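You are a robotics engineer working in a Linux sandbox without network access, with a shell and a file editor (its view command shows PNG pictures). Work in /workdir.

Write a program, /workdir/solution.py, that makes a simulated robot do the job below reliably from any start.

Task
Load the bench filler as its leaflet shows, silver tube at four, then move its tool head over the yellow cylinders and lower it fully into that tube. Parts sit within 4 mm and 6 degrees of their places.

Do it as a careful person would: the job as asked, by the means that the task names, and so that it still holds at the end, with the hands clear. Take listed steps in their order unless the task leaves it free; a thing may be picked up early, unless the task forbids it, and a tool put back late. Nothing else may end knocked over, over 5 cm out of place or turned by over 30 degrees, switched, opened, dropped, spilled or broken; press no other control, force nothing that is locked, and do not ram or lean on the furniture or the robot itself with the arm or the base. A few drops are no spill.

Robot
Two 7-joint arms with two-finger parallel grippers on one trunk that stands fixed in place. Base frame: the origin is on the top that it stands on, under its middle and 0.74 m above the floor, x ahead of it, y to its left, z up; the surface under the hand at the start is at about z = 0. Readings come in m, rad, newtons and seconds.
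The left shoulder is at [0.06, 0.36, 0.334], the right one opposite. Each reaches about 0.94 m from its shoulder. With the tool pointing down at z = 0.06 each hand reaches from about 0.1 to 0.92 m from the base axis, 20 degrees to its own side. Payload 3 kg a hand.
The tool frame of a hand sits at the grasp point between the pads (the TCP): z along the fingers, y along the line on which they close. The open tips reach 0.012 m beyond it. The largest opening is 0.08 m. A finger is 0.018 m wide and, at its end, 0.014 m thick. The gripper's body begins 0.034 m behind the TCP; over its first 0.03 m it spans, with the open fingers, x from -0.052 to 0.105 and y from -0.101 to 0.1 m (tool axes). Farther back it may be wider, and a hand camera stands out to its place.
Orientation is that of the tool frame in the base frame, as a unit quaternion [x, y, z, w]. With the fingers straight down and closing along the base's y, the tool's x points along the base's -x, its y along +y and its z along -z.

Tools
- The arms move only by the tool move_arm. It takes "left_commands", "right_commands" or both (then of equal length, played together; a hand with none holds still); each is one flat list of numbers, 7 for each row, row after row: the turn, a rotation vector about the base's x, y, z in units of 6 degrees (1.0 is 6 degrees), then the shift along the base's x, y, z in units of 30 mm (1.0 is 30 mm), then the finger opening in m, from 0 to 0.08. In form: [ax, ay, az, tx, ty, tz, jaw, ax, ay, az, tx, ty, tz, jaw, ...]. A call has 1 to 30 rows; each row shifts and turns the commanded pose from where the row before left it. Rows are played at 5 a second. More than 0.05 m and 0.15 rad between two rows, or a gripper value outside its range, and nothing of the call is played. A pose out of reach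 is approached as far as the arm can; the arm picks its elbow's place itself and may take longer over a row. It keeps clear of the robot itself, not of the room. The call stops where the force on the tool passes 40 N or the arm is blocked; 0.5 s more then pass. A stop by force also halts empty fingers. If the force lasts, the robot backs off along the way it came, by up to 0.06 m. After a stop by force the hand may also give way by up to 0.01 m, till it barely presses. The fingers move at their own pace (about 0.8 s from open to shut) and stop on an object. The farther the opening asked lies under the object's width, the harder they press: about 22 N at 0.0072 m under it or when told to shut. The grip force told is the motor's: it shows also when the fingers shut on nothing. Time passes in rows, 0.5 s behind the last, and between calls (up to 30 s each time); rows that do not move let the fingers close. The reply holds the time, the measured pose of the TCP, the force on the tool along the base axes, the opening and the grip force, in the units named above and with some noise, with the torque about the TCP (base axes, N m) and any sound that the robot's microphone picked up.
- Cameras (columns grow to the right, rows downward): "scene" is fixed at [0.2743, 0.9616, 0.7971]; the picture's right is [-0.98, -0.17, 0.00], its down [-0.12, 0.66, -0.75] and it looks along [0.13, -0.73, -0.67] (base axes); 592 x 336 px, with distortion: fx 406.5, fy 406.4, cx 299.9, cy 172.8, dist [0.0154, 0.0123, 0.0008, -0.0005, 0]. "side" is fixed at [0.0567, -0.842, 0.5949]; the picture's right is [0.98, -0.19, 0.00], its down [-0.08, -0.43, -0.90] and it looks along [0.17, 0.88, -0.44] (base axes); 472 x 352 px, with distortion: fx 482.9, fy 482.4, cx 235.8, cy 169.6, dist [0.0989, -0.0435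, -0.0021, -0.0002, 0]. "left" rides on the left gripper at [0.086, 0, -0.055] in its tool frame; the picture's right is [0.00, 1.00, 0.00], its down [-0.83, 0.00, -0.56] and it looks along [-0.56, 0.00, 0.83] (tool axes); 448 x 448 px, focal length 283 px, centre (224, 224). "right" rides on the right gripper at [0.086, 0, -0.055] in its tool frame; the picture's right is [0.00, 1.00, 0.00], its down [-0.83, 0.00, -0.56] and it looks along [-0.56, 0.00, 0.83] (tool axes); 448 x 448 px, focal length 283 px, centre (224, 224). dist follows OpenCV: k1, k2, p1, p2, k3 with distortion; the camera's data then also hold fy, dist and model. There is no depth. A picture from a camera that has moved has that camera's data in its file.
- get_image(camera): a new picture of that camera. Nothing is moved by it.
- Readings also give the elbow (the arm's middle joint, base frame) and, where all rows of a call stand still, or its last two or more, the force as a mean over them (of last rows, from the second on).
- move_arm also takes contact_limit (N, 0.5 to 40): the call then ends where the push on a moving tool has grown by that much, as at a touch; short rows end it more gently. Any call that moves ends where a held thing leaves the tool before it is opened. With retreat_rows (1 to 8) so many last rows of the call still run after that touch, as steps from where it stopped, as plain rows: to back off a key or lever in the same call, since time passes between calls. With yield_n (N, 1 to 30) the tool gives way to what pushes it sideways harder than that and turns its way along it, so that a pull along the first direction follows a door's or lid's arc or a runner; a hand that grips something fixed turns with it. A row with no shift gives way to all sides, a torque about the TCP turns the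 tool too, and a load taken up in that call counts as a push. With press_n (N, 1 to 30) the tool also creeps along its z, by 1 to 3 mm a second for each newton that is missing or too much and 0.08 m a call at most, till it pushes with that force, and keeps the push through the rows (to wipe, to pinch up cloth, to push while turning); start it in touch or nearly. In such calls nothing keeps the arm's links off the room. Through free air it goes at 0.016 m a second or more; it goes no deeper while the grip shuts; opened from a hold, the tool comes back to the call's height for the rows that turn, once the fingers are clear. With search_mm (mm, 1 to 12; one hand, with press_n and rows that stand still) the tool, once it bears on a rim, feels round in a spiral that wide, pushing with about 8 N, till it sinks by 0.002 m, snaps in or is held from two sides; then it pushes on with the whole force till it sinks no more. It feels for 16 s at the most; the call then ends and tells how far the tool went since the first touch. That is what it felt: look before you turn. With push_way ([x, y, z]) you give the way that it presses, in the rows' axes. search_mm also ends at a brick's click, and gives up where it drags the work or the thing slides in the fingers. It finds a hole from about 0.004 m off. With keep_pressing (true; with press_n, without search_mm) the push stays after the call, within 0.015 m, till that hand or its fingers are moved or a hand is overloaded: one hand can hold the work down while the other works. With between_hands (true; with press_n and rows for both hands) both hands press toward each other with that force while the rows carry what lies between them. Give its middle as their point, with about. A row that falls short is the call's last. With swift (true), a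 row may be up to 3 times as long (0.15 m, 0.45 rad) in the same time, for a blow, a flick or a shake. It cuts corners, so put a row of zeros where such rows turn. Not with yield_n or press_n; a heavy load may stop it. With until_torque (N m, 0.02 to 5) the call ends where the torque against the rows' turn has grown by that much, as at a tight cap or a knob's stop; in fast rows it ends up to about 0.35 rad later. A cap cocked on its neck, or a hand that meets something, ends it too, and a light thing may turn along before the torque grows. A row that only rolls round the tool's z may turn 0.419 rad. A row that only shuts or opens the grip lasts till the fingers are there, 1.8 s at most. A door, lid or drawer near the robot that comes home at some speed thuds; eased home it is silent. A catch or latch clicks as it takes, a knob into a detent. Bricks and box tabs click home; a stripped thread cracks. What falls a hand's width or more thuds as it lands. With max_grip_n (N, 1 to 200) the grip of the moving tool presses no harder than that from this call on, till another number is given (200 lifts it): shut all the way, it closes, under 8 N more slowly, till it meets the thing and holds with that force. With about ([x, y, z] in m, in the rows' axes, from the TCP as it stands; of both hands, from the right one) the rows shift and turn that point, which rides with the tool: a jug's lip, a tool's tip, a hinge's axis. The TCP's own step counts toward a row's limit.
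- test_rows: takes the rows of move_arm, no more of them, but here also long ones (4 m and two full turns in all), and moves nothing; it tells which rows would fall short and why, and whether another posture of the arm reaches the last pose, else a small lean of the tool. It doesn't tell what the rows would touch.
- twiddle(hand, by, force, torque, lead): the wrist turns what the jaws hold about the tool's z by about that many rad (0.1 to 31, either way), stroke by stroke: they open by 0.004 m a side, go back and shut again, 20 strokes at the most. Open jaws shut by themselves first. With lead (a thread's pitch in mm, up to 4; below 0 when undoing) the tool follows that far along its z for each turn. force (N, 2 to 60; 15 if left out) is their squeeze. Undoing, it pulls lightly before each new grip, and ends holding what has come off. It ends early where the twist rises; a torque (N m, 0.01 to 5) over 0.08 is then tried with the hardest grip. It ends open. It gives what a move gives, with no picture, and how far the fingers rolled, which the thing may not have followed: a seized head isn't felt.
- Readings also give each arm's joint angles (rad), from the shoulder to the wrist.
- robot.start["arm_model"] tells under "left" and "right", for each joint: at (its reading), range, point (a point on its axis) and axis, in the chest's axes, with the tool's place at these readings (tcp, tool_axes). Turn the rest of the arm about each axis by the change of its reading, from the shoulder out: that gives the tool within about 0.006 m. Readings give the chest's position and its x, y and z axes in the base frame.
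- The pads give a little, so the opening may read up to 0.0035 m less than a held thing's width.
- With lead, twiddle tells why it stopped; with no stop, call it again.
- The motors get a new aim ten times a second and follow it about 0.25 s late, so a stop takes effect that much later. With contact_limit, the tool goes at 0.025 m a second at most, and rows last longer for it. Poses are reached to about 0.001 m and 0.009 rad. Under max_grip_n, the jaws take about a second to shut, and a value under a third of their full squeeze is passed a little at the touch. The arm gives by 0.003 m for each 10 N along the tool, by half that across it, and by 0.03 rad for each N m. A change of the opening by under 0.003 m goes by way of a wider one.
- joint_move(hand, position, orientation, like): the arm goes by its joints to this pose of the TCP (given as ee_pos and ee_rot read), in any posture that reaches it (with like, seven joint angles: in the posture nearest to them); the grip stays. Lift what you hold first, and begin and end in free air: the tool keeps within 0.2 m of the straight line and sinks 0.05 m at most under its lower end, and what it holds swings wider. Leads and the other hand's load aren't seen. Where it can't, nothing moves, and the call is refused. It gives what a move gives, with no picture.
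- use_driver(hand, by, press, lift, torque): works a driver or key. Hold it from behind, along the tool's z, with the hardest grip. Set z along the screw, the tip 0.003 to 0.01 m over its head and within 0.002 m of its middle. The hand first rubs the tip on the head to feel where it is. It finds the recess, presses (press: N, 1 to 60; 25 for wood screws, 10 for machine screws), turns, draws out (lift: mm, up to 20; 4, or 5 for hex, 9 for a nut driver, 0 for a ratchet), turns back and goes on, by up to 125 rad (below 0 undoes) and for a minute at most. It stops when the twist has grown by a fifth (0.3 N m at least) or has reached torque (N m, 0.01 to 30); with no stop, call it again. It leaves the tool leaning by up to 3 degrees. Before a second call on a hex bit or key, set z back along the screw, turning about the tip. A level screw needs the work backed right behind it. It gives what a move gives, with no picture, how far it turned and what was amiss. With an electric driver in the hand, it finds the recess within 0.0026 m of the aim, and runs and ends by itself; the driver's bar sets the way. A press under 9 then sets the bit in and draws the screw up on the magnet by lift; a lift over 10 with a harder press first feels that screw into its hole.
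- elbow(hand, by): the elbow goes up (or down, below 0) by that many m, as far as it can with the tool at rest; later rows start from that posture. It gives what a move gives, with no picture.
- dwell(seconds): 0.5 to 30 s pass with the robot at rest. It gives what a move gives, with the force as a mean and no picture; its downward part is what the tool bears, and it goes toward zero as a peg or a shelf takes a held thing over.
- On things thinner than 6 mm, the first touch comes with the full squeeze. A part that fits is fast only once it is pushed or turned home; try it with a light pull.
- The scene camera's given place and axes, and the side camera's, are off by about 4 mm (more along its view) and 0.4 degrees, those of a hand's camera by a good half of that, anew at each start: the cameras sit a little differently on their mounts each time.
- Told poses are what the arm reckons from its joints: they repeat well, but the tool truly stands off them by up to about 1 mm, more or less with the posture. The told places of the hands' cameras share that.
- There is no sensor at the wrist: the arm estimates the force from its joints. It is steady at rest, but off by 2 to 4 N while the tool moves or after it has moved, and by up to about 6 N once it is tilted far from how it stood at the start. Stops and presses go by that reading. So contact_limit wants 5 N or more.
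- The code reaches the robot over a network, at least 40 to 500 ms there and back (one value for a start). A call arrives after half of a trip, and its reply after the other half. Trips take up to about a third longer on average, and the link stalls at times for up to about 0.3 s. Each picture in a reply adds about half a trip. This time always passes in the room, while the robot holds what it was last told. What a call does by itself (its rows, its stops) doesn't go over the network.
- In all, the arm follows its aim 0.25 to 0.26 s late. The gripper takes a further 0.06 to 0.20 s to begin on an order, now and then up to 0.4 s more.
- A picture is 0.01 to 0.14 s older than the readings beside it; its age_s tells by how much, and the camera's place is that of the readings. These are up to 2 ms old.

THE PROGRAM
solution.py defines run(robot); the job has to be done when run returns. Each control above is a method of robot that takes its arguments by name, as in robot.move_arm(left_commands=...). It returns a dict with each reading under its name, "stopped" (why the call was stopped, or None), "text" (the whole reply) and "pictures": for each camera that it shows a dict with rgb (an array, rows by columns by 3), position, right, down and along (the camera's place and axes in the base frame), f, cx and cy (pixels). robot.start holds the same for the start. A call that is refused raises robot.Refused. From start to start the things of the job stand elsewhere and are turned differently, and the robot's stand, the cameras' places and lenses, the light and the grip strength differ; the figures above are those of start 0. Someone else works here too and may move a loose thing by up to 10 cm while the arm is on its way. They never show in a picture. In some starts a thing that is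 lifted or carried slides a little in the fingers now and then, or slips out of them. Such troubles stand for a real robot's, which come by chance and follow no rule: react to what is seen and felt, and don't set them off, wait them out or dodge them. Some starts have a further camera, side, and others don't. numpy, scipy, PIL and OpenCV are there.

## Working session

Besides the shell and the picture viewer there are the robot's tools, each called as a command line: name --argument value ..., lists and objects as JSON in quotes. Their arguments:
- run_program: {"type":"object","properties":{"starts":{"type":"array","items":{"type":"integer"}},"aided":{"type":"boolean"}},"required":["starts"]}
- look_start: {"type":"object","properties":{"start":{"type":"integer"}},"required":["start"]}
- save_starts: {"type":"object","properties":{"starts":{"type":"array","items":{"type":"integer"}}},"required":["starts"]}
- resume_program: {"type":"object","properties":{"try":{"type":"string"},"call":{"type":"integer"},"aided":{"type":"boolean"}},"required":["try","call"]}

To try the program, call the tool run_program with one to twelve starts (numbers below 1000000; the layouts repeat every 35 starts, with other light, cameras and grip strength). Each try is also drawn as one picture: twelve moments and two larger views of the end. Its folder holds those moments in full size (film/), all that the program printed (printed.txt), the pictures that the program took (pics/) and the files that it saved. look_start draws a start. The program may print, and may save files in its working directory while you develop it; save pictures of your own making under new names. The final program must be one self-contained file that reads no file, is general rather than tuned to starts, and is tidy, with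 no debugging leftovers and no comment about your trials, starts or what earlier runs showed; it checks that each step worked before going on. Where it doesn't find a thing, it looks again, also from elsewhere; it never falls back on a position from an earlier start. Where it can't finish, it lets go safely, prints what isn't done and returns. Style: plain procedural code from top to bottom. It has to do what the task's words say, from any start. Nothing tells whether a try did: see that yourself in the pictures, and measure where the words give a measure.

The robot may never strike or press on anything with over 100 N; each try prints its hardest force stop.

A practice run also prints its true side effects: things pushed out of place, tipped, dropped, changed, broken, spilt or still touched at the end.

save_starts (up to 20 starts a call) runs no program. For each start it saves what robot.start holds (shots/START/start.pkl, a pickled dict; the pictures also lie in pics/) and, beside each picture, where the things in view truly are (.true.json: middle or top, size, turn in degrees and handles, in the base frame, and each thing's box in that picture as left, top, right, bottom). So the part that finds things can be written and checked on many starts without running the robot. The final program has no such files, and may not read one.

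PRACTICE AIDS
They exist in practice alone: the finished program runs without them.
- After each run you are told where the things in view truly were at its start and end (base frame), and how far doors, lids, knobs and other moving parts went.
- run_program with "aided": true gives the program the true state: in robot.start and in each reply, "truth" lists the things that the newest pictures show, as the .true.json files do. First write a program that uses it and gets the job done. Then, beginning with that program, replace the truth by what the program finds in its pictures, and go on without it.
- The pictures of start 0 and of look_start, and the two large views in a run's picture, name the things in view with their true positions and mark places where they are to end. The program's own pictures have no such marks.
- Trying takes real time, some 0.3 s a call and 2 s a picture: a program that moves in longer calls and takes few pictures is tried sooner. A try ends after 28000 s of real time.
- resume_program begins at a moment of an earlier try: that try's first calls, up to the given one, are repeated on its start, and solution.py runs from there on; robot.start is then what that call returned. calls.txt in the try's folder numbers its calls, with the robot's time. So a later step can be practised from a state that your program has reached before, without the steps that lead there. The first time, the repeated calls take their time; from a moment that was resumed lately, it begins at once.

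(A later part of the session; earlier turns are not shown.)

```bash
cd /workdir; cat src/a_head.py src/c_move.py
```

```text
"""Load the bench filler as its leaflet shows, then lower its head into the silver tube.

The leaflet's order: five yellow holders into the nests, a tube into each holder (the silver
one at four), the carriage to four, the head down. Lengths are in m, angles in rad unless
they are named degrees, and a pose is a 4 x 4 matrix in the base frame.
"""
import heapq
import itertools

import cv2
import numpy as np
from scipy import ndimage, sparse
from scipy.optimize import least_squares
from scipy.sparse.csgraph import dijkstra
from scipy.spatial import KDTree
from scipy.spatial.transform import Rotation

# The filler, in a frame on the table under nest 3: x toward the rail, y toward nest 1.
PITCH = 0.076
NEST_Y = {n: (3 - n) * PITCH for n in range(1, 6)}
PLATE_TOP, NEST_FLOOR, NEST_RIM = 0.006, 0.016, 0.022
LABEL_X, LABEL_Z = -0.044, 0.0163
LABELS = np.array([(LABEL_X, y, LABEL_Z) for y in NEST_Y.values()])
CARRIAGE_HOME = 0.255
KNOB_X, KNOB_Z, KNOB_TOP, KNOB_RADIUS = 0.054, 0.308, 0.321, 0.014
HANDLE_X, HANDLE_Z, HANDLE_TOP, HEAD_STROKE = -0.039, 0.21, 0.2195, 0.04
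RACK_X, RACK_Y, RACK_PITCH, RACK_FLOOR, RACK_TOP = -0.005, 0.375, 0.058, 0.005, 0.036
SILVER_NEST = 4

# The parts, in a frame at the middle of the foot with z up the axis.
HOLDER_HEIGHT, HOLDER_RADIUS, BORE_RADIUS, BORE_FLOOR = 0.07, 0.0225, 0.014, 0.012
FLANGE_HALF, FLANGE_HEIGHT = 0.028, 0.0095
TUBE_HEIGHT, TUBE_RADIUS, NECK_RADIUS = 0.115, 0.013, 0.0109

# The robot faces a wall. Its left arm is the mirror image of the right one.
WALL_X = 0.705
HANDS = ("left", "right")
OTHER = {"left": "right", "right": "left"}
PARKED = np.array([-0.7, -0.35, 0.0, 1.9, 0.0, 1.59, 0.0])
UPPER_ARM = np.array([0.0825, 0.0, 0.316])
FOREARM = np.array([-0.0825, 0.0, 0.384])
WRIST = np.array([-0.088, 0.0, 0.207])
MIRROR = {"left": np.array([1.0, -1.0, 1.0]), "right": np.ones(3)}
DOWN = np.diag([-1.0, 1.0, -1.0])
UP = np.array([0.0, 0.0, 1.0])
OPEN = 0.08
CAMERA = np.array([[0, -0.827, -0.5622, 0.086], [1, 0, 0, 0], [0, -0.5622, 0.827, -0.055],
                   [0, 0, 0, 1]])


# ---------------------------------------------------------------- geometry

def turn(axis, angle):
    """Rotation matrices about the axis 0, 1 or 2, for one angle or an array of them."""
    angle = np.asarray(angle, float)
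    i, j = (axis + 1) % 3, (axis + 2) % 3
    rot = np.zeros(angle.shape + (3, 3))
    rot[..., axis, axis] = 1
    rot[..., i, i] = rot[..., j, j] = np.cos(angle)
    rot[..., j, i] = np.sin(angle)
    rot[..., i, j] = -rot[..., j, i]
    return rot


def frame(origin=(0, 0, 0), rot=np.eye(3)):
    pose = np.eye(4)
    pose[:3, :3], pose[:3, 3] = rot, origin
    return pose


def inverse(pose):
    return frame(-pose[:3, :3].T @ pose[:3, 3], pose[:3, :3].T)


def shifted(pose, by):
    return frame(pose[:3, 3] + by, pose[:3, :3])


def nudged(pose, step):
    """The pose after a shift and a turn, six numbers in its own axes."""
    return pose @ frame(step[:3], Rotation.from_rotvec(step[3:]).as_matrix())


def apply(pose, points):
    return np.asarray(points, float) @ pose[:3, :3].T + pose[:3, 3]


def difference(a, b):
    """The shift and the rotation vector, in base axes, that lead from pose a to pose b."""
    return b[:3, 3] - a[:3, 3], Rotation.from_matrix(b[:3, :3] @ a[:3, :3].T).as_rotvec()


def length(v):
    return np.sqrt(np.sum(np.square(v), axis=-1))


def unit(v):
    return v / np.maximum(length(v), 1e-12)[..., None]


def pointing(yaw_degrees, lean_degrees=0.0):
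    """Tool axes: fingers down, the hand leaning to its camera's side, then turned about z."""
    return turn(2, np.radians(yaw_degrees)) @ turn(1, -np.radians(lean_degrees)) @ DOWN


def tilt(pose):
    return np.arccos(np.clip(pose[2, 2], -1, 1))


def upright(pose, height):
    """The pose stood straight at a height, with its place and heading kept."""
    return frame((*pose[:2, 3], height), turn(2, np.arctan2(pose[1, 0], pose[0, 0])))


# ---------------------------------------------------------------- moving

def joints(job, hand):
    return np.array(job["now"][hand + "_joint angles"])


def tool(job, hand):
    now = job["now"]
    return frame(now[hand + "_ee_pos"], Rotation.from_quat(now[hand + "_ee_rot"]).as_matrix())


def opening(job, hand):
    return job["now"][hand + "_gripper_width"]


def force(job, hand):
    return np.array(job["now"][hand + "_contact_force"])


def play(job, hand, rows, **options):
    """Plays rows of (turn, shift) at the hand's set opening; returns why they were stopped."""
    rows = [[*np.degrees(w) / 6, *np.asarray(s) / 0.03, job["jaw"][hand]] for w, s in rows]
    for first in range(0, len(rows), 30):
        flat = np.ravel(rows[first:first + 30]).tolist()
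        job["now"] = job["robot"].move_arm(**{hand + "_commands": flat}, **options)
        if job["now"]["stopped"]:
            break
    return job["now"]["stopped"]


def still(count):
    return [(np.zeros(3), np.zeros(3))] * count


def straight(job, hand, goal, speed=0.1, **options):
    """Moves the tool on a straight line; returns why it was stopped, or None."""
    shift, swing = difference(job["aim"][hand], goal)
    count = int(max(length(shift) * 5 / speed, length(swing) / 0.08)) + 1
    stopped = play(job, hand, [(swing / count, shift / count)] * count, **options)
    short = length(difference(tool(job, hand), goal)[0]) > 0.008
    job["aim"][hand] = tool(job, hand) if stopped or short else goal
    return stopped


def above(job, hand, q, jaw, least, most):
    """The posture straight above q, as far between two heights as there is room, or None."""
    pose, solids = tool_at(job, hand, q), obstacles(job, hand)
    track = follow(job, hand, q, [shifted(pose, UP * least * s) for s in (0.5, 1)])
    if track is None:
        return None
    wanted = min(clearance(job, hand, track[-1], solids, jaw)[0], 0.015) - 0.001
    for height in np.linspace(least, most, int((most - least) / 0.02) + 2)[1:]:
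        higher = follow(job, hand, track[-1], [shifted(pose, UP * height)])
        if higher is None or clearance(job, hand, higher, solids, jaw)[0] < wanted:
            break
        track = higher
    return track[-1]


def rise(job, hand, least, most=0.0):
    """Lifts the tool straight up: to a least height if it can, to another if there is ample room."""
    aim, q, jaw = job["aim"][hand], joints(job, hand), opening(job, hand)
    least, most = np.maximum([least, max(least, most)], aim[2, 3]) - aim[2, 3]
    fixed = scenery({**job, "parts": []})
    while least > 0 and (clearance(job, hand, q, fixed, jaw, sweep=UP * least)[0]
                         < min(clearance(job, hand, q, fixed, jaw)[0], 0) - 0.002):
        log("RISE CUT")  #DBG
        least -= 0.01
    top = above(job, hand, q, jaw, least, most)
    if top is not None:
        least = (tool_at(job, hand, top) - tool_at(job, hand, q))[2, 3]
    if least > 0.002:
        straight(job, hand, shifted(aim, UP * least))


def set_jaw(job, hand, width):
    if job["jaw"][hand] != width:
        job["jaw"][hand] = width
        play(job, hand, still(2))


def leg_is_free(job, hand, a, b, solids, load, margin=0.018):
    """Whether the straight way in the joints keeps its distance; less is asked near tight ends."""
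    jaw = max(job["jaw"][hand], opening(job, hand))
    centres, radii = arm_balls(job, hand, np.linspace(a, b, 7), jaw, load)
    way = length(np.diff(centres, axis=0)).sum(axis=0).max()
    for count in (7, int(way / 0.012) + 3):
        t = np.linspace(0, 1, count)
        if count != 7:
            centres, radii = arm_balls(job, hand, a + t[:, None] * (b - a), jaw, load)
        gap = gaps(centres, radii, solids)
        ends, away = gap[[0, -1], None], way * np.array([t, 1 - t])
        wanted = np.minimum(np.maximum(ends, 0) + 0.06 * away, ends + 0.3 * away).min(axis=0)
        if np.any(gap < np.minimum(wanted - 0.003, margin)):
            return False
    return True


def detours(job, hand, start, goal, scatter):
    """Postures above and round the way between two postures, and some drawn back from the table."""
    random, first = job["random"], tool_at(job, hand, start)
    shift, swing = difference(first, tool_at(job, hand, goal))
    offsets = [(t, UP * height, np.zeros(3)) for t in (0, 0.5, 1) for height in (0.03, 0.07, 0.13, 0.2)]
    offsets += [(np.clip(random.uniform(-0.2, 1.2), 0, 1),
                 scatter * random.normal([0, 0, 0.03], [0.07, 0.05, 0.03]),
                 scatter * random.normal(0, [0.1, 0.1, 0.3])) for _ in range(200)]
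    stops = np.linspace(start, goal, 5)
    stops[:, 0] += stops[:, 2]
    stops[:, 1:6] = (-0.5, 0, 2.0, 0, 1.64)
    for t, aside, twist in offsets:
        q = start + t * (goal - start)
        rot = Rotation.from_rotvec(t * swing).as_matrix() @ first[:3, :3]
        if length(difference(frame(rot=rot), tool_at(job, hand, q))[1]) > 0.8:
            rot = tool_at(job, hand, q)[:3, :3]
        pose = frame(first[:3, 3] + t * shift + aside, Rotation.from_rotvec(twist).as_matrix() @ rot)
        track = follow(job, hand, q, [pose])
        if track is not None:
            stops = np.vstack([stops, track])
    return stops


def search(job, hand, stops, solids, load):
    """A short free chain of postures from the first stop to the second, or None."""
    half = length((links((stops[:, None] + stops) / 2)[0][6] - links(stops)[0][6]) * [1, 1, 2])
    cost = 0.2 + 0.1 * length(stops[:, None] - stops) + half + half.T
    before, queue = {}, [(0.0, 0.0, 0, 0)]
    while queue and 1 not in before:
        _, spent, i, j = heapq.heappop(queue)
        if j in before or j and not leg_is_free(job, hand, stops[i], stops[j], solids, load):
            continue
        before[j] = i
        nearest = np.argsort(cost[j])
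        for k in {1, *nearest[:20], *nearest[20:80:3]} - set(before):
            heapq.heappush(queue, (spent + cost[j, k] + 1.2 * cost[k, 1], spent + cost[j, k], j, k))
    if 1 not in before:
        return None
    chain, way = [1], []
    while chain[0] != 0:
        chain.insert(0, before[chain[0]])
    while len(chain) > 1:
        skip = next(k for k in range(len(chain) - 1, 0, -1) if k == 1 or (
            cost[chain[0], chain[k]] < cost[chain[:k], chain[1:k + 1]].sum()
            and leg_is_free(job, hand, stops[chain[0]], stops[chain[k]], solids, load)))
        chain = chain[skip:]
        way.append(stops[chain[0]])
    return way


def wander(job, hand, q, solids, load):
    """Postures that short random moves lead to from a cramped one, the roomier the likelier."""
    found = [q]
    for _ in range(150):
        q = min(job["random"].choice(found, 4), key=lambda q: strain(job, q) - 8 * links(q)[0][6][2])
        step = np.clip(q + job["random"].normal(0, 0.15, 7), *(job["range"] + [0.04, -0.04]).T)
        if (np.isfinite(strain(job, step)) and leg_is_free(job, hand, q, step, solids, load)
                and clearance(job, hand, step, solids, opening(job, hand), load)[0] > 0.008):
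            found.append(step)
    return found[1:]


def route(job, hand, goal, solids, load):
    """Postures to pass through on a free way to the goal posture, or None."""
    stops = [joints(job, hand), goal]
    path = links(np.linspace(*stops, 3))[0][6]
    direct = load is None or length(path[1] - (path[0] + path[2]) / 2) < 0.05
    if direct and leg_is_free(job, hand, *stops, solids, load):
        return [goal]
    for scatter in (1, 2, 4):
        more = detours(job, hand, stops[0], goal, scatter)
        gap = clearance(job, hand, more, solids, opening(job, hand), load)
        stops += list(more[np.isfinite(strain(job, more)) & (gap > 0.012)])
        for end in stops[:2] * (scatter > 1):
            stops += wander(job, hand, end, solids, load)
        way = search(job, hand, np.array(stops), solids, load)
        if way is not None:
            return way
    return None


def swing_to(job, hand, q, longest=np.inf, splits=4):
    """Moves an arm by its joints, in shorter legs where one is too long, sags or is refused."""
    path = links(np.linspace(joints(job, hand), q, 9))[0][6]
    sags = (path[:, 2].min() < path[[0, -1], 2].min() - 0.03
            or length(path - np.linspace(path[0], path[-1], 9)).max() > 0.15)
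    if not sags and (length(path[-1] - path[0]) < longest or not splits):
        aim = tool_at(job, hand, q)
        try:
            job["now"] = job["robot"].joint_move(
                hand=hand, position=aim[:3, 3].tolist(), like=q.tolist(),
                orientation=Rotation.from_matrix(aim[:3, :3]).as_quat().tolist())
            log(" jm", hand, aim[:3, 3], "qerr %.3f" % np.abs(joints(job, hand) - q).max())  #DBG
            there = not job["now"]["stopped"] and length(difference(tool(job, hand), aim)[0]) < 0.008
            job["aim"][hand] = aim if there else tool(job, hand)
            return there
        except job["robot"].Refused:
            pass
    return (splits > 0 and swing_to(job, hand, (joints(job, hand) + q) / 2, longest, splits - 1)
            and swing_to(job, hand, q, longest, splits - 1))


def travel(job, hand, goal, load=None):
    """Takes an arm to a posture, over any loose holder if it can; returns whether it got there."""
    centres, radii = arm_balls(job, hand, np.array([joints(job, hand), goal]), OPEN, load)
    floor = layer(min(HOLDER_HEIGHT, np.min(centres[..., 2] - radii) - 0.025))
    solids = obstacles(job, hand) + arm_solids(job, OTHER[hand]) + [floor]
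    stops = route(job, hand, goal, solids, load)
    if stops is None: log("no route", hand, joints(job, hand), goal)  #DBG
    longest = np.inf if load is None else 0.12
    there = stops is not None and all(swing_to(job, hand, q, longest) for q in stops)
    if not there and (load is None or opening(job, hand) > 0.01):
        job["trouble"][hand].append(goal)
    return there


def park(job, hand):
    return np.abs(joints(job, hand) - PARKED).max() < 0.3 or travel(job, hand, PARKED)


def bring(job, hand, goal, jaw):
    """Parks the other arm and takes an empty hand to a posture; returns whether it got there."""
    park(job, OTHER[hand])
    job["busy"] = hand
    set_jaw(job, hand, jaw)
    return travel(job, hand, goal)
```

```bash
cd /workdir; cat src/b_kin.py src/d_plan.py
```

```text
# ---------------------------------------------------------------- kinematics

def links(q):
    """Origins and axes of a right arm's links, from its shoulder, for rows of joint angles."""
    rots = [turn(2, q[..., 0])]
    for k in range(1, 7):
        rots.append(rots[-1] @ turn(2 - k % 2, q[..., k]))
    elbow = rots[2] @ UPPER_ARM
    wrist = elbow + rots[3] @ FOREARM
    tcp = wrist + rots[5] @ WRIST
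    return [0 * tcp] * 3 + [elbow, wrist, wrist, tcp], rots


def to_arm(job, hand, pose):
    """A base pose as a right arm with its shoulder at the origin would see it."""
    m = MIRROR[hand]
    return frame((pose[:3, 3] - job["shoulder"][hand]) * m, pose[:3, :3] * np.outer(m, m))


def tool_at(job, hand, q):
    origins, rots = links(q)
    m = MIRROR[hand]
    return frame(origins[6] * m + job["shoulder"][hand], rots[6] * np.outer(m, m))


def strain(job, q):
    """How awkward postures are: near a joint's limit, or with the elbow swung aside."""
    room = np.minimum(q - job["range"][:, 0], job["range"][:, 1] - q)
    wanted = np.array([0.5, 0.4, 0.5, 0.2, 0.5, 0.4, 0.4])
    cost = 3.5 * np.sum(np.maximum(0, 1 - room / wanted) ** 2, axis=-1)
    cost = cost + 0.15 * q[..., 2] ** 2 + 0.2 * q[..., 4] ** 2 + 0.03 * q[..., 0] ** 2
    cost = cost + 4 * np.maximum(0, 1.2 - q[..., 3]) ** 2
    return np.where((room.min(axis=-1) > 0.02) & (q[..., 3] > 0.65), cost, np.inf)


def postures(job, hand, pose):
    """The joint angles that reach a pose, one set for each of many angles of the last joint."""
    goal = to_arm(job, hand, pose)
    q7 = np.tile(np.linspace(*job["range"][6], 96), 2)
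    branch = np.repeat([1.0, -1.0], 96)
    rot6 = goal[:3, :3] @ turn(2, -q7)
    wrist = goal[:3, 3] - rot6 @ WRIST
    a, b = length(UPPER_ARM), length(FOREARM)
    with np.errstate(invalid="ignore"):
        q4 = (np.arccos((length(wrist) ** 2 - a * a - b * b) / (2 * a * b))
              + np.arcsin(UPPER_ARM[0] / a) - np.arcsin(FOREARM[0] / b))
        in4 = FOREARM + turn(1, -q4) @ UPPER_ARM
        in6 = np.einsum("nij,ni->nj", rot6, wrist)
        q6 = (branch * np.arccos(in4[:, 2] / np.hypot(in6[:, 0], in6[:, 2]))
              - np.arctan2(in6[:, 0], in6[:, 2]))
        q6 = (q6 + 1.8) % (2 * np.pi) - 1.8
        in5 = np.einsum("nij,nj->ni", turn(1, q6), in6)
        q5 = np.angle((in4[:, 0] + 1j * in4[:, 1]) * (in5[:, 0] - 1j * in5[:, 1]))
        rot3 = rot6 @ turn(1, -q6) @ turn(2, -q5) @ turn(1, -q4)
        q = np.vstack([np.column_stack([
            np.arctan2(s * rot3[:, 1, 2], s * rot3[:, 0, 2]), s * np.arccos(rot3[:, 2, 2]),
            np.arctan2(s * rot3[:, 2, 1], -s * rot3[:, 2, 0]), q4, q5, q6, q7]) for s in (1, -1)])
        cost = strain(job, q)
    order = np.argsort(cost)
    return q[order[cost[order] < 7]]


def follow(job, hand, q, poses):
    """The postures in which the arm passes through nearby poses from q, or None."""
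    track = []
    for pose in poses:
        goal = to_arm(job, hand, pose)
        for _ in range(25):
            origins, rots = links(q)
            error = np.concatenate(difference(frame(origins[6], rots[6]), goal))
            if length(error) < 3e-4:
                break
            axes = np.array([rots[k][:, 2 - k % 2] for k in range(7)])
            jacobian = np.hstack([np.cross(axes, origins[6] - np.array(origins)), axes]).T
            room = np.minimum(q - job["range"][:, 0], job["range"][:, 1] - q)
            ease = np.clip(room / 0.15, 0.05, 1) ** 2
            step = ease * (jacobian.T @ np.linalg.solve(
                (jacobian * ease) @ jacobian.T + 1e-5 * np.eye(6), error))
            q = q + step * min(1.0, 0.2 / np.abs(step).max())
        else:
            return None
        if not np.isfinite(strain(job, q)):
            return None
        track.append(q)
    return np.array(track)


# ---------------------------------------------------------------- room to move

def balls(start, end, count, radius):
    return np.column_stack([np.linspace(start, end, count), np.full(count, radius)])


def hand_balls(jaw):
    """Balls (x, y, z, radius) that fill the hand, in the tool frame of a right arm."""
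    parts = [balls((x, -0.09, -0.045), (x, 0.09, -0.045), 15, 0.0125) for x in (-0.01, 0.01)]
    parts += [balls((0, -0.08, z), (0, 0.08, z), 9, 0.026) for z in (-0.062, -0.083)]
    parts += [balls((0, 0.085, -0.105), (0, 0.06, -0.105), 2, 0.023),
              balls((0, 0, -0.085), (0, 0, -0.085), 1, 0.036),
              balls((0, 0, -0.12), (0, 0, -0.15), 2, 0.047),
              balls((-0.012, -0.068, -0.118), (0.012, -0.068, -0.118), 2, 0.023),
              balls((-0.039, 0, -0.05), (-0.039, 0, -0.07), 2, 0.018),
              balls((0.04, 0, -0.084), (0.07, 0, -0.072), 3, 0.01),
              balls((0.093, 0, -0.062), (0.093, 0, -0.062), 1, 0.02)]
    for s in (-1, 1):
        parts += [balls((x, s * (jaw / 2 + 0.007), -0.005), (x, s * (jaw / 2 + 0.007), 0.005),
                        2, 0.0075) for x in (-0.003, 0.003)]
        parts.append(balls((0, s * (jaw / 2 + 0.012), -0.016),
                           (0, s * (jaw / 2 + 0.015), -0.028), 2, 0.012))
    return np.vstack(parts)


LINK_BALLS = {
    3: np.vstack([balls((0, -0.05, 0), (0, 0.05, 0), 2, 0.065),
                  balls((-0.07, 0, 0.06), (-0.0825, 0, 0.17), 3, 0.062)]),
    4: np.vstack([balls((0, 0.06, -0.17), (0, 0.09, -0.06), 4, 0.038),
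                  balls((0, 0.04, 0), (0, 0.078, 0), 2, 0.056)]),
    5: np.vstack([balls((0, -0.012, 0), (-0.04, -0.008, -0.005), 2, 0.053),
                  balls((-0.088, 0, 0.03), (-0.088, 0, -0.055), 4, 0.047)]),
}


def arm_balls(job, hand, q, jaw, load=None):
    """Centres (postures x balls x 3) and radii of an arm and of a load given in its tool frame."""
    origins, rots = links(np.atleast_2d(q))
    groups = list(LINK_BALLS.items()) + [(6, hand_balls(jaw))]
    if load is not None:
        groups.append((6, load * np.append(MIRROR[hand], 1)))
    centres = np.concatenate([b[:, :3] @ rots[k].transpose(0, 2, 1) + origins[k][:, None]
                              for k, b in groups], axis=1)
    return (centres * MIRROR[hand] + job["shoulder"][hand],
            np.concatenate([b[:, 3] for _, b in groups]))


def part_balls(kind, pose):
    if kind == "holder":
        edge = FLANGE_HALF - 0.005
        found = np.vstack([balls((0, 0, 0.024), (0, 0, 0.056), 3, 0.025)]
                          + [balls((x, -edge, 0.005), (x, edge, 0.005), 4, 0.007)
                             for x in np.linspace(-edge, edge, 4)])
    else:
        found = balls((0, 0, 0.01), (0, 0, TUBE_HEIGHT - 0.01), 9, TUBE_RADIUS + 0.001)
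    return np.column_stack([apply(pose, found[:, :3]), found[:, 3]])


def box(pose, x, y, z, rounding=0.0):
    """A solid between limits in a pose's axes; the rounding of its upright edges makes rods."""
    limits = np.array([x, y, z], float)
    half = (limits[:, 1] - limits[:, 0]) / 2 - [rounding, rounding, 0]
    return inverse(pose @ frame(limits.mean(axis=1))), half, rounding


def rod(pose, radius, z):
    return box(pose, (-radius, radius), (-radius, radius), z, radius)


def layer(height):
    return box(frame(), (-2, 2), (-2, 2), (-1, height))


def part_solids(part):
    if part["kind"] == "holder":
        side = (-FLANGE_HALF, FLANGE_HALF)
        return [rod(part["pose"], HOLDER_RADIUS, (0, HOLDER_HEIGHT)),
                box(part["pose"], side, side, (0, FLANGE_HEIGHT))]
    return [rod(part["pose"], TUBE_RADIUS, (0, TUBE_HEIGHT))]


def filler_solids(job):
    """The filler and what is fixed round it, by name."""
    base = job["filler"]
    carriage = base @ frame((0, job["carriage"], 0))
    head = carriage @ frame((0, 0, -job["lowered"]))
    return {
        "plate": box(base, (-0.058, 0.096), (-0.197, 0.305), (0, PLATE_TOP)),
        "tray": box(base, (-0.053, 0.036), (-0.197, 0.197), (0, NEST_RIM)),
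        "rail": box(base, (0.062, 0.094), (-0.19, 0.3), (0.055, 0.105)),
        "near post": box(base, (0.064, 0.096), (-0.197, -0.17), (0, 0.111)),
        "far post": box(base, (0.064, 0.096), (0.272, 0.302), (0, 0.111)),
        "slide": box(carriage, (0.06, 0.1), (-0.02, 0.02), (0.055, 0.115)),
        "column": box(carriage, (0.04, 0.067), (-0.015, 0.015), (0.05, 0.287)),
        "knob": rod(carriage @ frame((KNOB_X, 0, 0)), KNOB_RADIUS, (0.287, KNOB_TOP)),
        "hopper": box(head, (-0.029, 0.029), (-0.041, 0.041), (0.25, 0.288)),
        "funnel": box(head, (-0.022, 0.045), (-0.028, 0.028), (0.225, 0.25)),
        "bracket": box(head, (-0.022, 0.045), (-0.014, 0.014), (0.192, 0.225)),
        "handle": box(head, (-0.063, -0.022), (-0.011, 0.011), (0.2, HANDLE_TOP)),
        "nozzle": rod(head, 0.006, (0.169, 0.2)),
        "rack": box(base @ frame((RACK_X, RACK_Y, 0)), (-0.147, 0.147), (-0.026, 0.026),
                    (0, RACK_TOP)),
        "leaflets": box(base @ frame((0.135, 0, 0), turn(1, 0.63)), (0, 0.2), (-1.1, 0.115),
                        (0, 0.33)),
        "test plate": box(base, (0.085, 0.2), (-1.1, -0.43), (0, 0.05)),
        "hoses": box(base, (-0.22, 0.09), (-1.1, -0.47), (0, 0.016)),
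    }


def room_solids(job):
    """The wall behind the table, the robot's own mast and the feet of its arms."""
    solids = [box(frame(), (WALL_X, 1.2), (-1.5, 1.5), (0, 1.5)),
              rod(frame(), 0.05, (0, 0.09)),
              box(frame(), (-0.12, 0.06), (-0.035, 0.035), (0.04, 0.1)),
              rod(frame((0, 0, 0.05), turn(1, -0.26)), 0.04, (0, 1.2))]
    for shoulder in job["shoulder"].values():
        foot = frame(shoulder * [1, 1, 0])
        solids += [box(foot, (-0.155, 0.078), (-0.097, 0.097), (0, 0.05), 0.07),
                   rod(foot, 0.072, (0, 0.22)), rod(foot, 0.1, (0.22, 0.4))]
    return solids


def scenery(job, without=()):
    """All that stands on the table, but for the named pieces and parts."""
    solids = room_solids(job)
    if job["filler"] is not None:
        solids += [s for name, s in filler_solids(job).items() if name not in without]
    for part in job["parts"]:
        if part["name"] not in without:
            solids += part_solids(part)
    return solids


def obstacles(job, hand, without=()):
    """What an arm keeps off: the scenery, a zone round each shoulder, and the table while unseen."""
    solids = [rod(frame(shoulder), 0.108, (-0.29, 0.07)) for shoulder in job["shoulder"].values()]
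    solids.append(rod(frame(job["shoulder"][OTHER[hand]]), 0.145, (-0.13, 0.4)))
    if job["filler"] is None:
        solids.append(box(frame(), (0.2, 1), (-1, 1), (0, KNOB_TOP)))
    return solids + scenery(job, without)


def arm_solids(job, hand):
    origins, rots = links(joints(job, hand))
    m = MIRROR[hand]
    return [box(frame(origins[k] * m + job["shoulder"][hand], rots[k] * np.outer(m, m)), x, y, z)
            for k, x, y, z in ((2, (-0.07, 0.15), (-0.12, 0.12), (0, 0.38)),
                               (3, (-0.16, 0.06), (-0.13, 0.13), (-0.06, 0.45)),
                               (6, (-0.07, 0.12), (-0.11, 0.11), (-0.3, 0.02)))]


def distance(solid, points):
    to_solid, half, rounding = solid
    over = np.abs(apply(to_solid, points)) - half
    flat = (np.hypot(np.maximum(over[..., 0], 0), np.maximum(over[..., 1], 0))
            + np.minimum(np.maximum(over[..., 0], over[..., 1]), 0) - rounding)
    return (np.hypot(np.maximum(flat, 0), np.maximum(over[..., 2], 0))
            + np.minimum(np.maximum(flat, over[..., 2]), 0))


def gaps(centres, radii, solids, enough=0.03):
    """For each set of balls, its gap to the solids and the table, up to enough."""
    gap = np.minimum(enough, (centres[..., 2] - radii).min(axis=1) + 0.008)
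    low = (centres - radii[:, None]).min(axis=1) - enough
    high = (centres + radii[:, None]).max(axis=1) + enough
    for solid in solids:
        to_solid, half, rounding = solid
        middle = -to_solid[:3, 3] @ to_solid[:3, :3]
        extent = (half + rounding) @ np.abs(to_solid[:3, :3])
        near = np.all((low < middle + extent) & (high > middle - extent), axis=1) & (gap > -0.01)
        if near.any():
            gap[near] = np.minimum(gap[near], (distance(solid, centres[near]) - radii).min(axis=1))
    return gap


def clearance(job, hand, q, solids, jaw, load=None, sweep=None):
    """The arm's gap in each posture, also while it is shifted from there by the sweep."""
    centres, radii = arm_balls(job, hand, q, jaw, load)
    gap = gaps(centres, radii, solids)
    if sweep is not None:
        for share in np.linspace(0, 1, int(length(sweep) / 0.03) + 2)[1:]:
            free = gap > -0.004
            if free.any():
                gap[free] = np.minimum(gap[free], gaps(centres[free] + share * sweep, radii, solids))
    return gap


# ---------------------------------------------------------------- choosing grips

GRIP_HEIGHT = {"holder": 0.058, "tube": 0.102}
LOWER_GRIPS = {"holder": [0.03], "tube": [0.058, 0.014]}
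WIDTH = {"holder": 2 * HOLDER_RADIUS, "tube": 0.025}
PICK_JAW = {"holder": 0.068, "tube": 0.042}
PUT_JAW = {"holder": 0.06, "tube": 0.04}
ENTRY = {"holder": 0.014, "tube": 0.068}
HOME = {"holder": 0.002, "tube": 0.006}
LEAST_RISE = {"holder": 0.04, "tube": 0.07}
RISE = {"holder": 0.05, "tube": 0.1}
PUSH = 0.07
HARD = 5.0
SPINS = np.arange(0, 360, 15)
SYMMETRY = {"holder": 90, "tube": 15}

# Tubes are carried upright and low over a lane of bare table, round the head and behind the
# rail, so that one that falls stays standing there instead of rolling away.
LANE = np.array([(-0.15, 0.425), (0.17, 0.425), (0.17, 0.2), (0.12, 0.152), (0.12, -0.152)])
LANE_HEIGHTS = (0.026, 0.047, 0.08, 0.122, 0.16)
OUT_OF_RACK, STRIDE = 0.042, 0.077


def stances(job, hand, poses, solids, jaw, sweep=None, load=None):
    """Free postures for any of the tool poses: for each, the pose's index, its angles, its cost."""
    index, found = [], [np.zeros((0, 7))]
    for k, pose in enumerate(poses):
        if abs(pose[2, 1]) > 0.2:
            continue
        q = postures(job, hand, pose)
        q = q[strain(job, q) < strain(job, q[:1]) + 1.5]
        q = q[np.sort(np.unique(np.round(q[:, [2, 4]] / 0.45), axis=0, return_index=True)[1])][:12]
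        index += [k] * len(q)
        found.append(q)
    index, q = np.array(index, int), np.vstack(found)
    if not len(q):
        return index, q, np.zeros(0)
    gap = clearance(job, hand, q, solids, jaw, load, sweep)
    cost = strain(job, q) + 4 * np.maximum(0, 1 - gap / 0.014) ** 2 + 0.5 * (1 - gap / 0.03) ** 2
    for failed in job["trouble"][hand]:
        cost += 1.5 * np.exp(-(length(q - failed) / 0.7) ** 2)
    free = gap > 0.002
    return index[free], q[free], cost[free]


def is_free(job, hand, pose, jaw, without=()):
    """Whether the arm can take the tool from where it is to a pose nearby and has room there."""
    track = follow(job, hand, joints(job, hand), [pose])
    return (track is not None and clearance(job, hand, track, obstacles(job, hand, without), jaw,
                                            sweep=UP * 0.03)[0] > 0)


def cheapest(plans):
    return min(plans, key=lambda plan: plan["cost"], default=None)


def plan_pick(job, part, target):
    """The easiest way to take a part so that it can go to the target, or None."""
    kind, options = part["kind"], []
    sweep = UP * LEAST_RISE[kind]
    standing = tilt(part["pose"]) < 0.3
    leans = range(-30, 31, 10) if standing else (-90, -75, -60, -30, 0, 20, 35, 45, 55, 90)
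    source = shifted(part["pose"], UP * 0.004 * (not standing))
    heights = [GRIP_HEIGHT[kind]] + LOWER_GRIPS[kind] * bool(tilt(target) > 1)
    for hand, lean, height in itertools.product(HANDS, leans, heights):
        solids = obstacles(job, hand, [part["name"]])
        grips = [frame(UP * height, pointing(spin, lean)) for spin in SPINS]
        i, from_q, from_cost = stances(job, hand, source @ grips, solids, PICK_JAW[kind], sweep)
        if not len(i):
            continue
        j, to_q, to_cost = stances(job, hand, target @ grips, solids, PUT_JAW[kind], sweep)
        if not len(j):
            continue
        onward = to_cost + 0.3 * length(from_q[:, None] - to_q)
        onward[(SPINS[i, None] - SPINS[j]) % SYMMETRY[kind] != 0] = np.inf
        seen_end_on = kind == "tube" and 40 < lean < 75 and tilt(target) < 1
        cost = (from_cost + onward.min(axis=1) + standing * max(-lean / 60, lean / 25)
                + 1.2 * seen_end_on + 0.6 * (hand != job["busy"]))
        options += [(cost[k], hand, source @ grips[i[k]], from_q[k])
                    for k in np.argsort(cost)[:5] if np.isfinite(cost[k])]
    for cost, hand, pose, q in sorted(options, key=lambda option: option[0]):
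        hover = above(job, hand, q, PICK_JAW[kind], LEAST_RISE[kind], RISE[kind])
        if hover is not None:
            return {"part": part, "target": target, "hand": hand, "pose": pose, "hover": hover,
                    "cost": cost}
    return None


def plan_hovers(job, hand, poses, jaw, least, most, without=()):
    """(cost, hand, tool pose, posture above it) for the easiest of the tool poses."""
    index, q, cost = stances(job, hand, poses, obstacles(job, hand, without), jaw, UP * least)
    cost = cost + 0.3 * length(q - joints(job, hand)) + 0.6 * (hand != job["busy"])
    options = [(cost[k], hand, poses[index[k]], above(job, hand, q[k], jaw, least, most))
               for k in np.argsort(cost)[:8]]
    return [option for option in options if option[3] is not None]


def plan_put(job, hand, part, target):
    """The hovers from which the held part can be lowered on to the target."""
    kind = part["kind"]
    poses = [target @ frame(rot=turn(2, np.radians(spin))) @ inverse(part["grip"])
             for spin in range(0, 360, SYMMETRY[kind])]
    return plan_hovers(job, hand, poses, PUT_JAW[kind], LEAST_RISE[kind], RISE[kind])


def lane_spots(job, part, target):
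    """Places a stride apart from a tube that stands by the lane to its target; else none."""
    lane = np.vstack([np.linspace(a, b, 60, endpoint=False) for a, b in zip(LANE, LANE[1:])])
    start, end = apply(inverse(job["filler"]), [part["pose"][:3, 3], target[:3, 3]])[:, :2]
    first, last = length(lane - start).argmin(), length(lane - end).argmin()
    if (part["kind"] != "tube" or max(tilt(part["pose"]), tilt(target)) > 0.3
            or length(lane[first] - start) > 0.1 or length(lane[last] - end) > 0.13):
        return []
    corners = [start, lane[first], *LANE[first // 60 + 1:last // 60 + 1], lane[last]]
    return [start] + [spot for a, b in zip(corners, corners[1:]) if length(b - a) > 0.01
                      for spot in np.linspace(a, b, int(length(b - a) / STRIDE) + 2)[1:]] + [end]


def plan_lane(job, hand, part, target):
    """Postures a short step apart that take the held tube along the lane to a hover, or none."""
    solids = obstacles(job, hand) + arm_solids(job, OTHER[hand])
    load, spots = part_balls("tube", part["grip"]), lane_spots(job, part, target)
    ways = np.array(list(itertools.product(LANE_HEIGHTS, np.radians(range(0, 360, 20)))))
    stops = [(joints(job, hand), 0, 0.0)]
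    for rank, spot in enumerate(spots):
        poses = [job["filler"] @ frame((*spot, z), turn(2, spin)) @ inverse(part["grip"])
                 for z, spin in ways]
        index, q, cost = stances(job, hand, poses, solids, opening(job, hand), load=load)
        stops += zip(q, itertools.repeat(rank), 0.3 * cost + 12 * ways[index, 0])
    on_the_way = len(stops)
    stops += [(q, rank, cost) for cost, _, _, q in plan_put(job, hand, part, target)]
    q, rank, price = map(np.array, zip(*stops))
    pairs = KDTree(q).query_pairs(0.9, output_type="ndarray")
    i, j = np.vstack([pairs, pairs[:, ::-1]]).T
    height = links(q)[0][6][:, 2]
    allowed = (rank[j] == rank[i]) | (rank[j] == rank[i] + 1) & (abs(height[j] - height[i]) < 0.015)
    i, j = i[allowed], j[allowed]
    cost = price[j] + 3 * length(q[i] - q[j]) ** 2
    for _ in range(60):
        spent, before = dijkstra(sparse.csr_matrix((cost, (i, j)), (len(q), len(q))), indices=0,
                                 return_predecessors=True)
        spent[:on_the_way] = np.inf
        if not np.isfinite(spent).any():
            break
        chain = [spent.argmin()]
        while chain[0] != 0:
            chain.insert(0, before[chain[0]])
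        blocked = [(a, b) for a, b in zip(chain, chain[1:])
                   if not leg_is_free(job, hand, q[a], q[b], solids, load, 0.008)]
        if not blocked:
            log("lane", len(chain), "tries", _, "cost %.1f" % spent.min())  #DBG
            return list(q[chain[1:]])
        for a, b in blocked:
            cost[(i == a) & (j == b)] = np.inf
    log("NO LANE", _)  #DBG
    return []


def plan_push(job, part):
    """The easiest way to push a part with shut fingers to where it can be gripped, or None."""
    def gap(shift):
        return min(np.min(distance(solid, body[:, :3] + shift) - body[:, 3]) for solid in others)

    body, others = part_balls(part["kind"], part["pose"]), scenery(job, [part["name"]])
    middle, options = middle_of(part["kind"], part["pose"]), []
    heading = np.arctan2(part["pose"][1, 2], part["pose"][0, 2])
    for angle in np.radians(range(0, 360, 30)):
        way = turn(2, heading + angle)[:, 0] * PUSH
        if min(gap(way * s) for s in (0.25, 0.5, 0.75, 1)) < min(gap(0), 0) - 0.002:
            continue
        end = shifted(part["pose"], way)
        then = plan_pick(job, {**part, "pose": end}, end)
        room = min(length(middle + way - foot * [1, 1, 0])
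                   for foot in (np.zeros(3), *job["shoulder"].values()))
        price = min(then["cost"] / 2 if then else 6, 6) + 30 * max(0, 0.27 - room)
        back = next(middle - way * s for s in np.arange(0, 5, 0.02) if min(
            distance(solid, middle - way * s) for solid in part_solids(part)) > 0.017)
        poses = [frame(back + UP * up, pointing(np.degrees(heading) + yaw, lean)) @ frame(-UP * 0.005)
                 for up in (0.001, 0.013) for yaw in range(0, 360, 30) for lean in (-30, 0, 25, 40, 55)]
        for hand in HANDS:
            solids = obstacles(job, hand, [part["name"]])
            for cost, _, pose, hover in plan_hovers(job, hand, poses, 0, 0.06, 0.06):
                track = follow(job, hand, hover, [shifted(pose, way * s) for s in (0, 0.5, 1)])
                if track is not None and clearance(job, hand, track, solids, 0).min() > 0.002:
                    options.append({"part": part, "way": way, "hand": hand, "pose": pose,
                                    "hover": hover,
                                    "cost": price + cost / 2 + abs(np.sin(2 * angle))})
                    break
    return cheapest(options)
```

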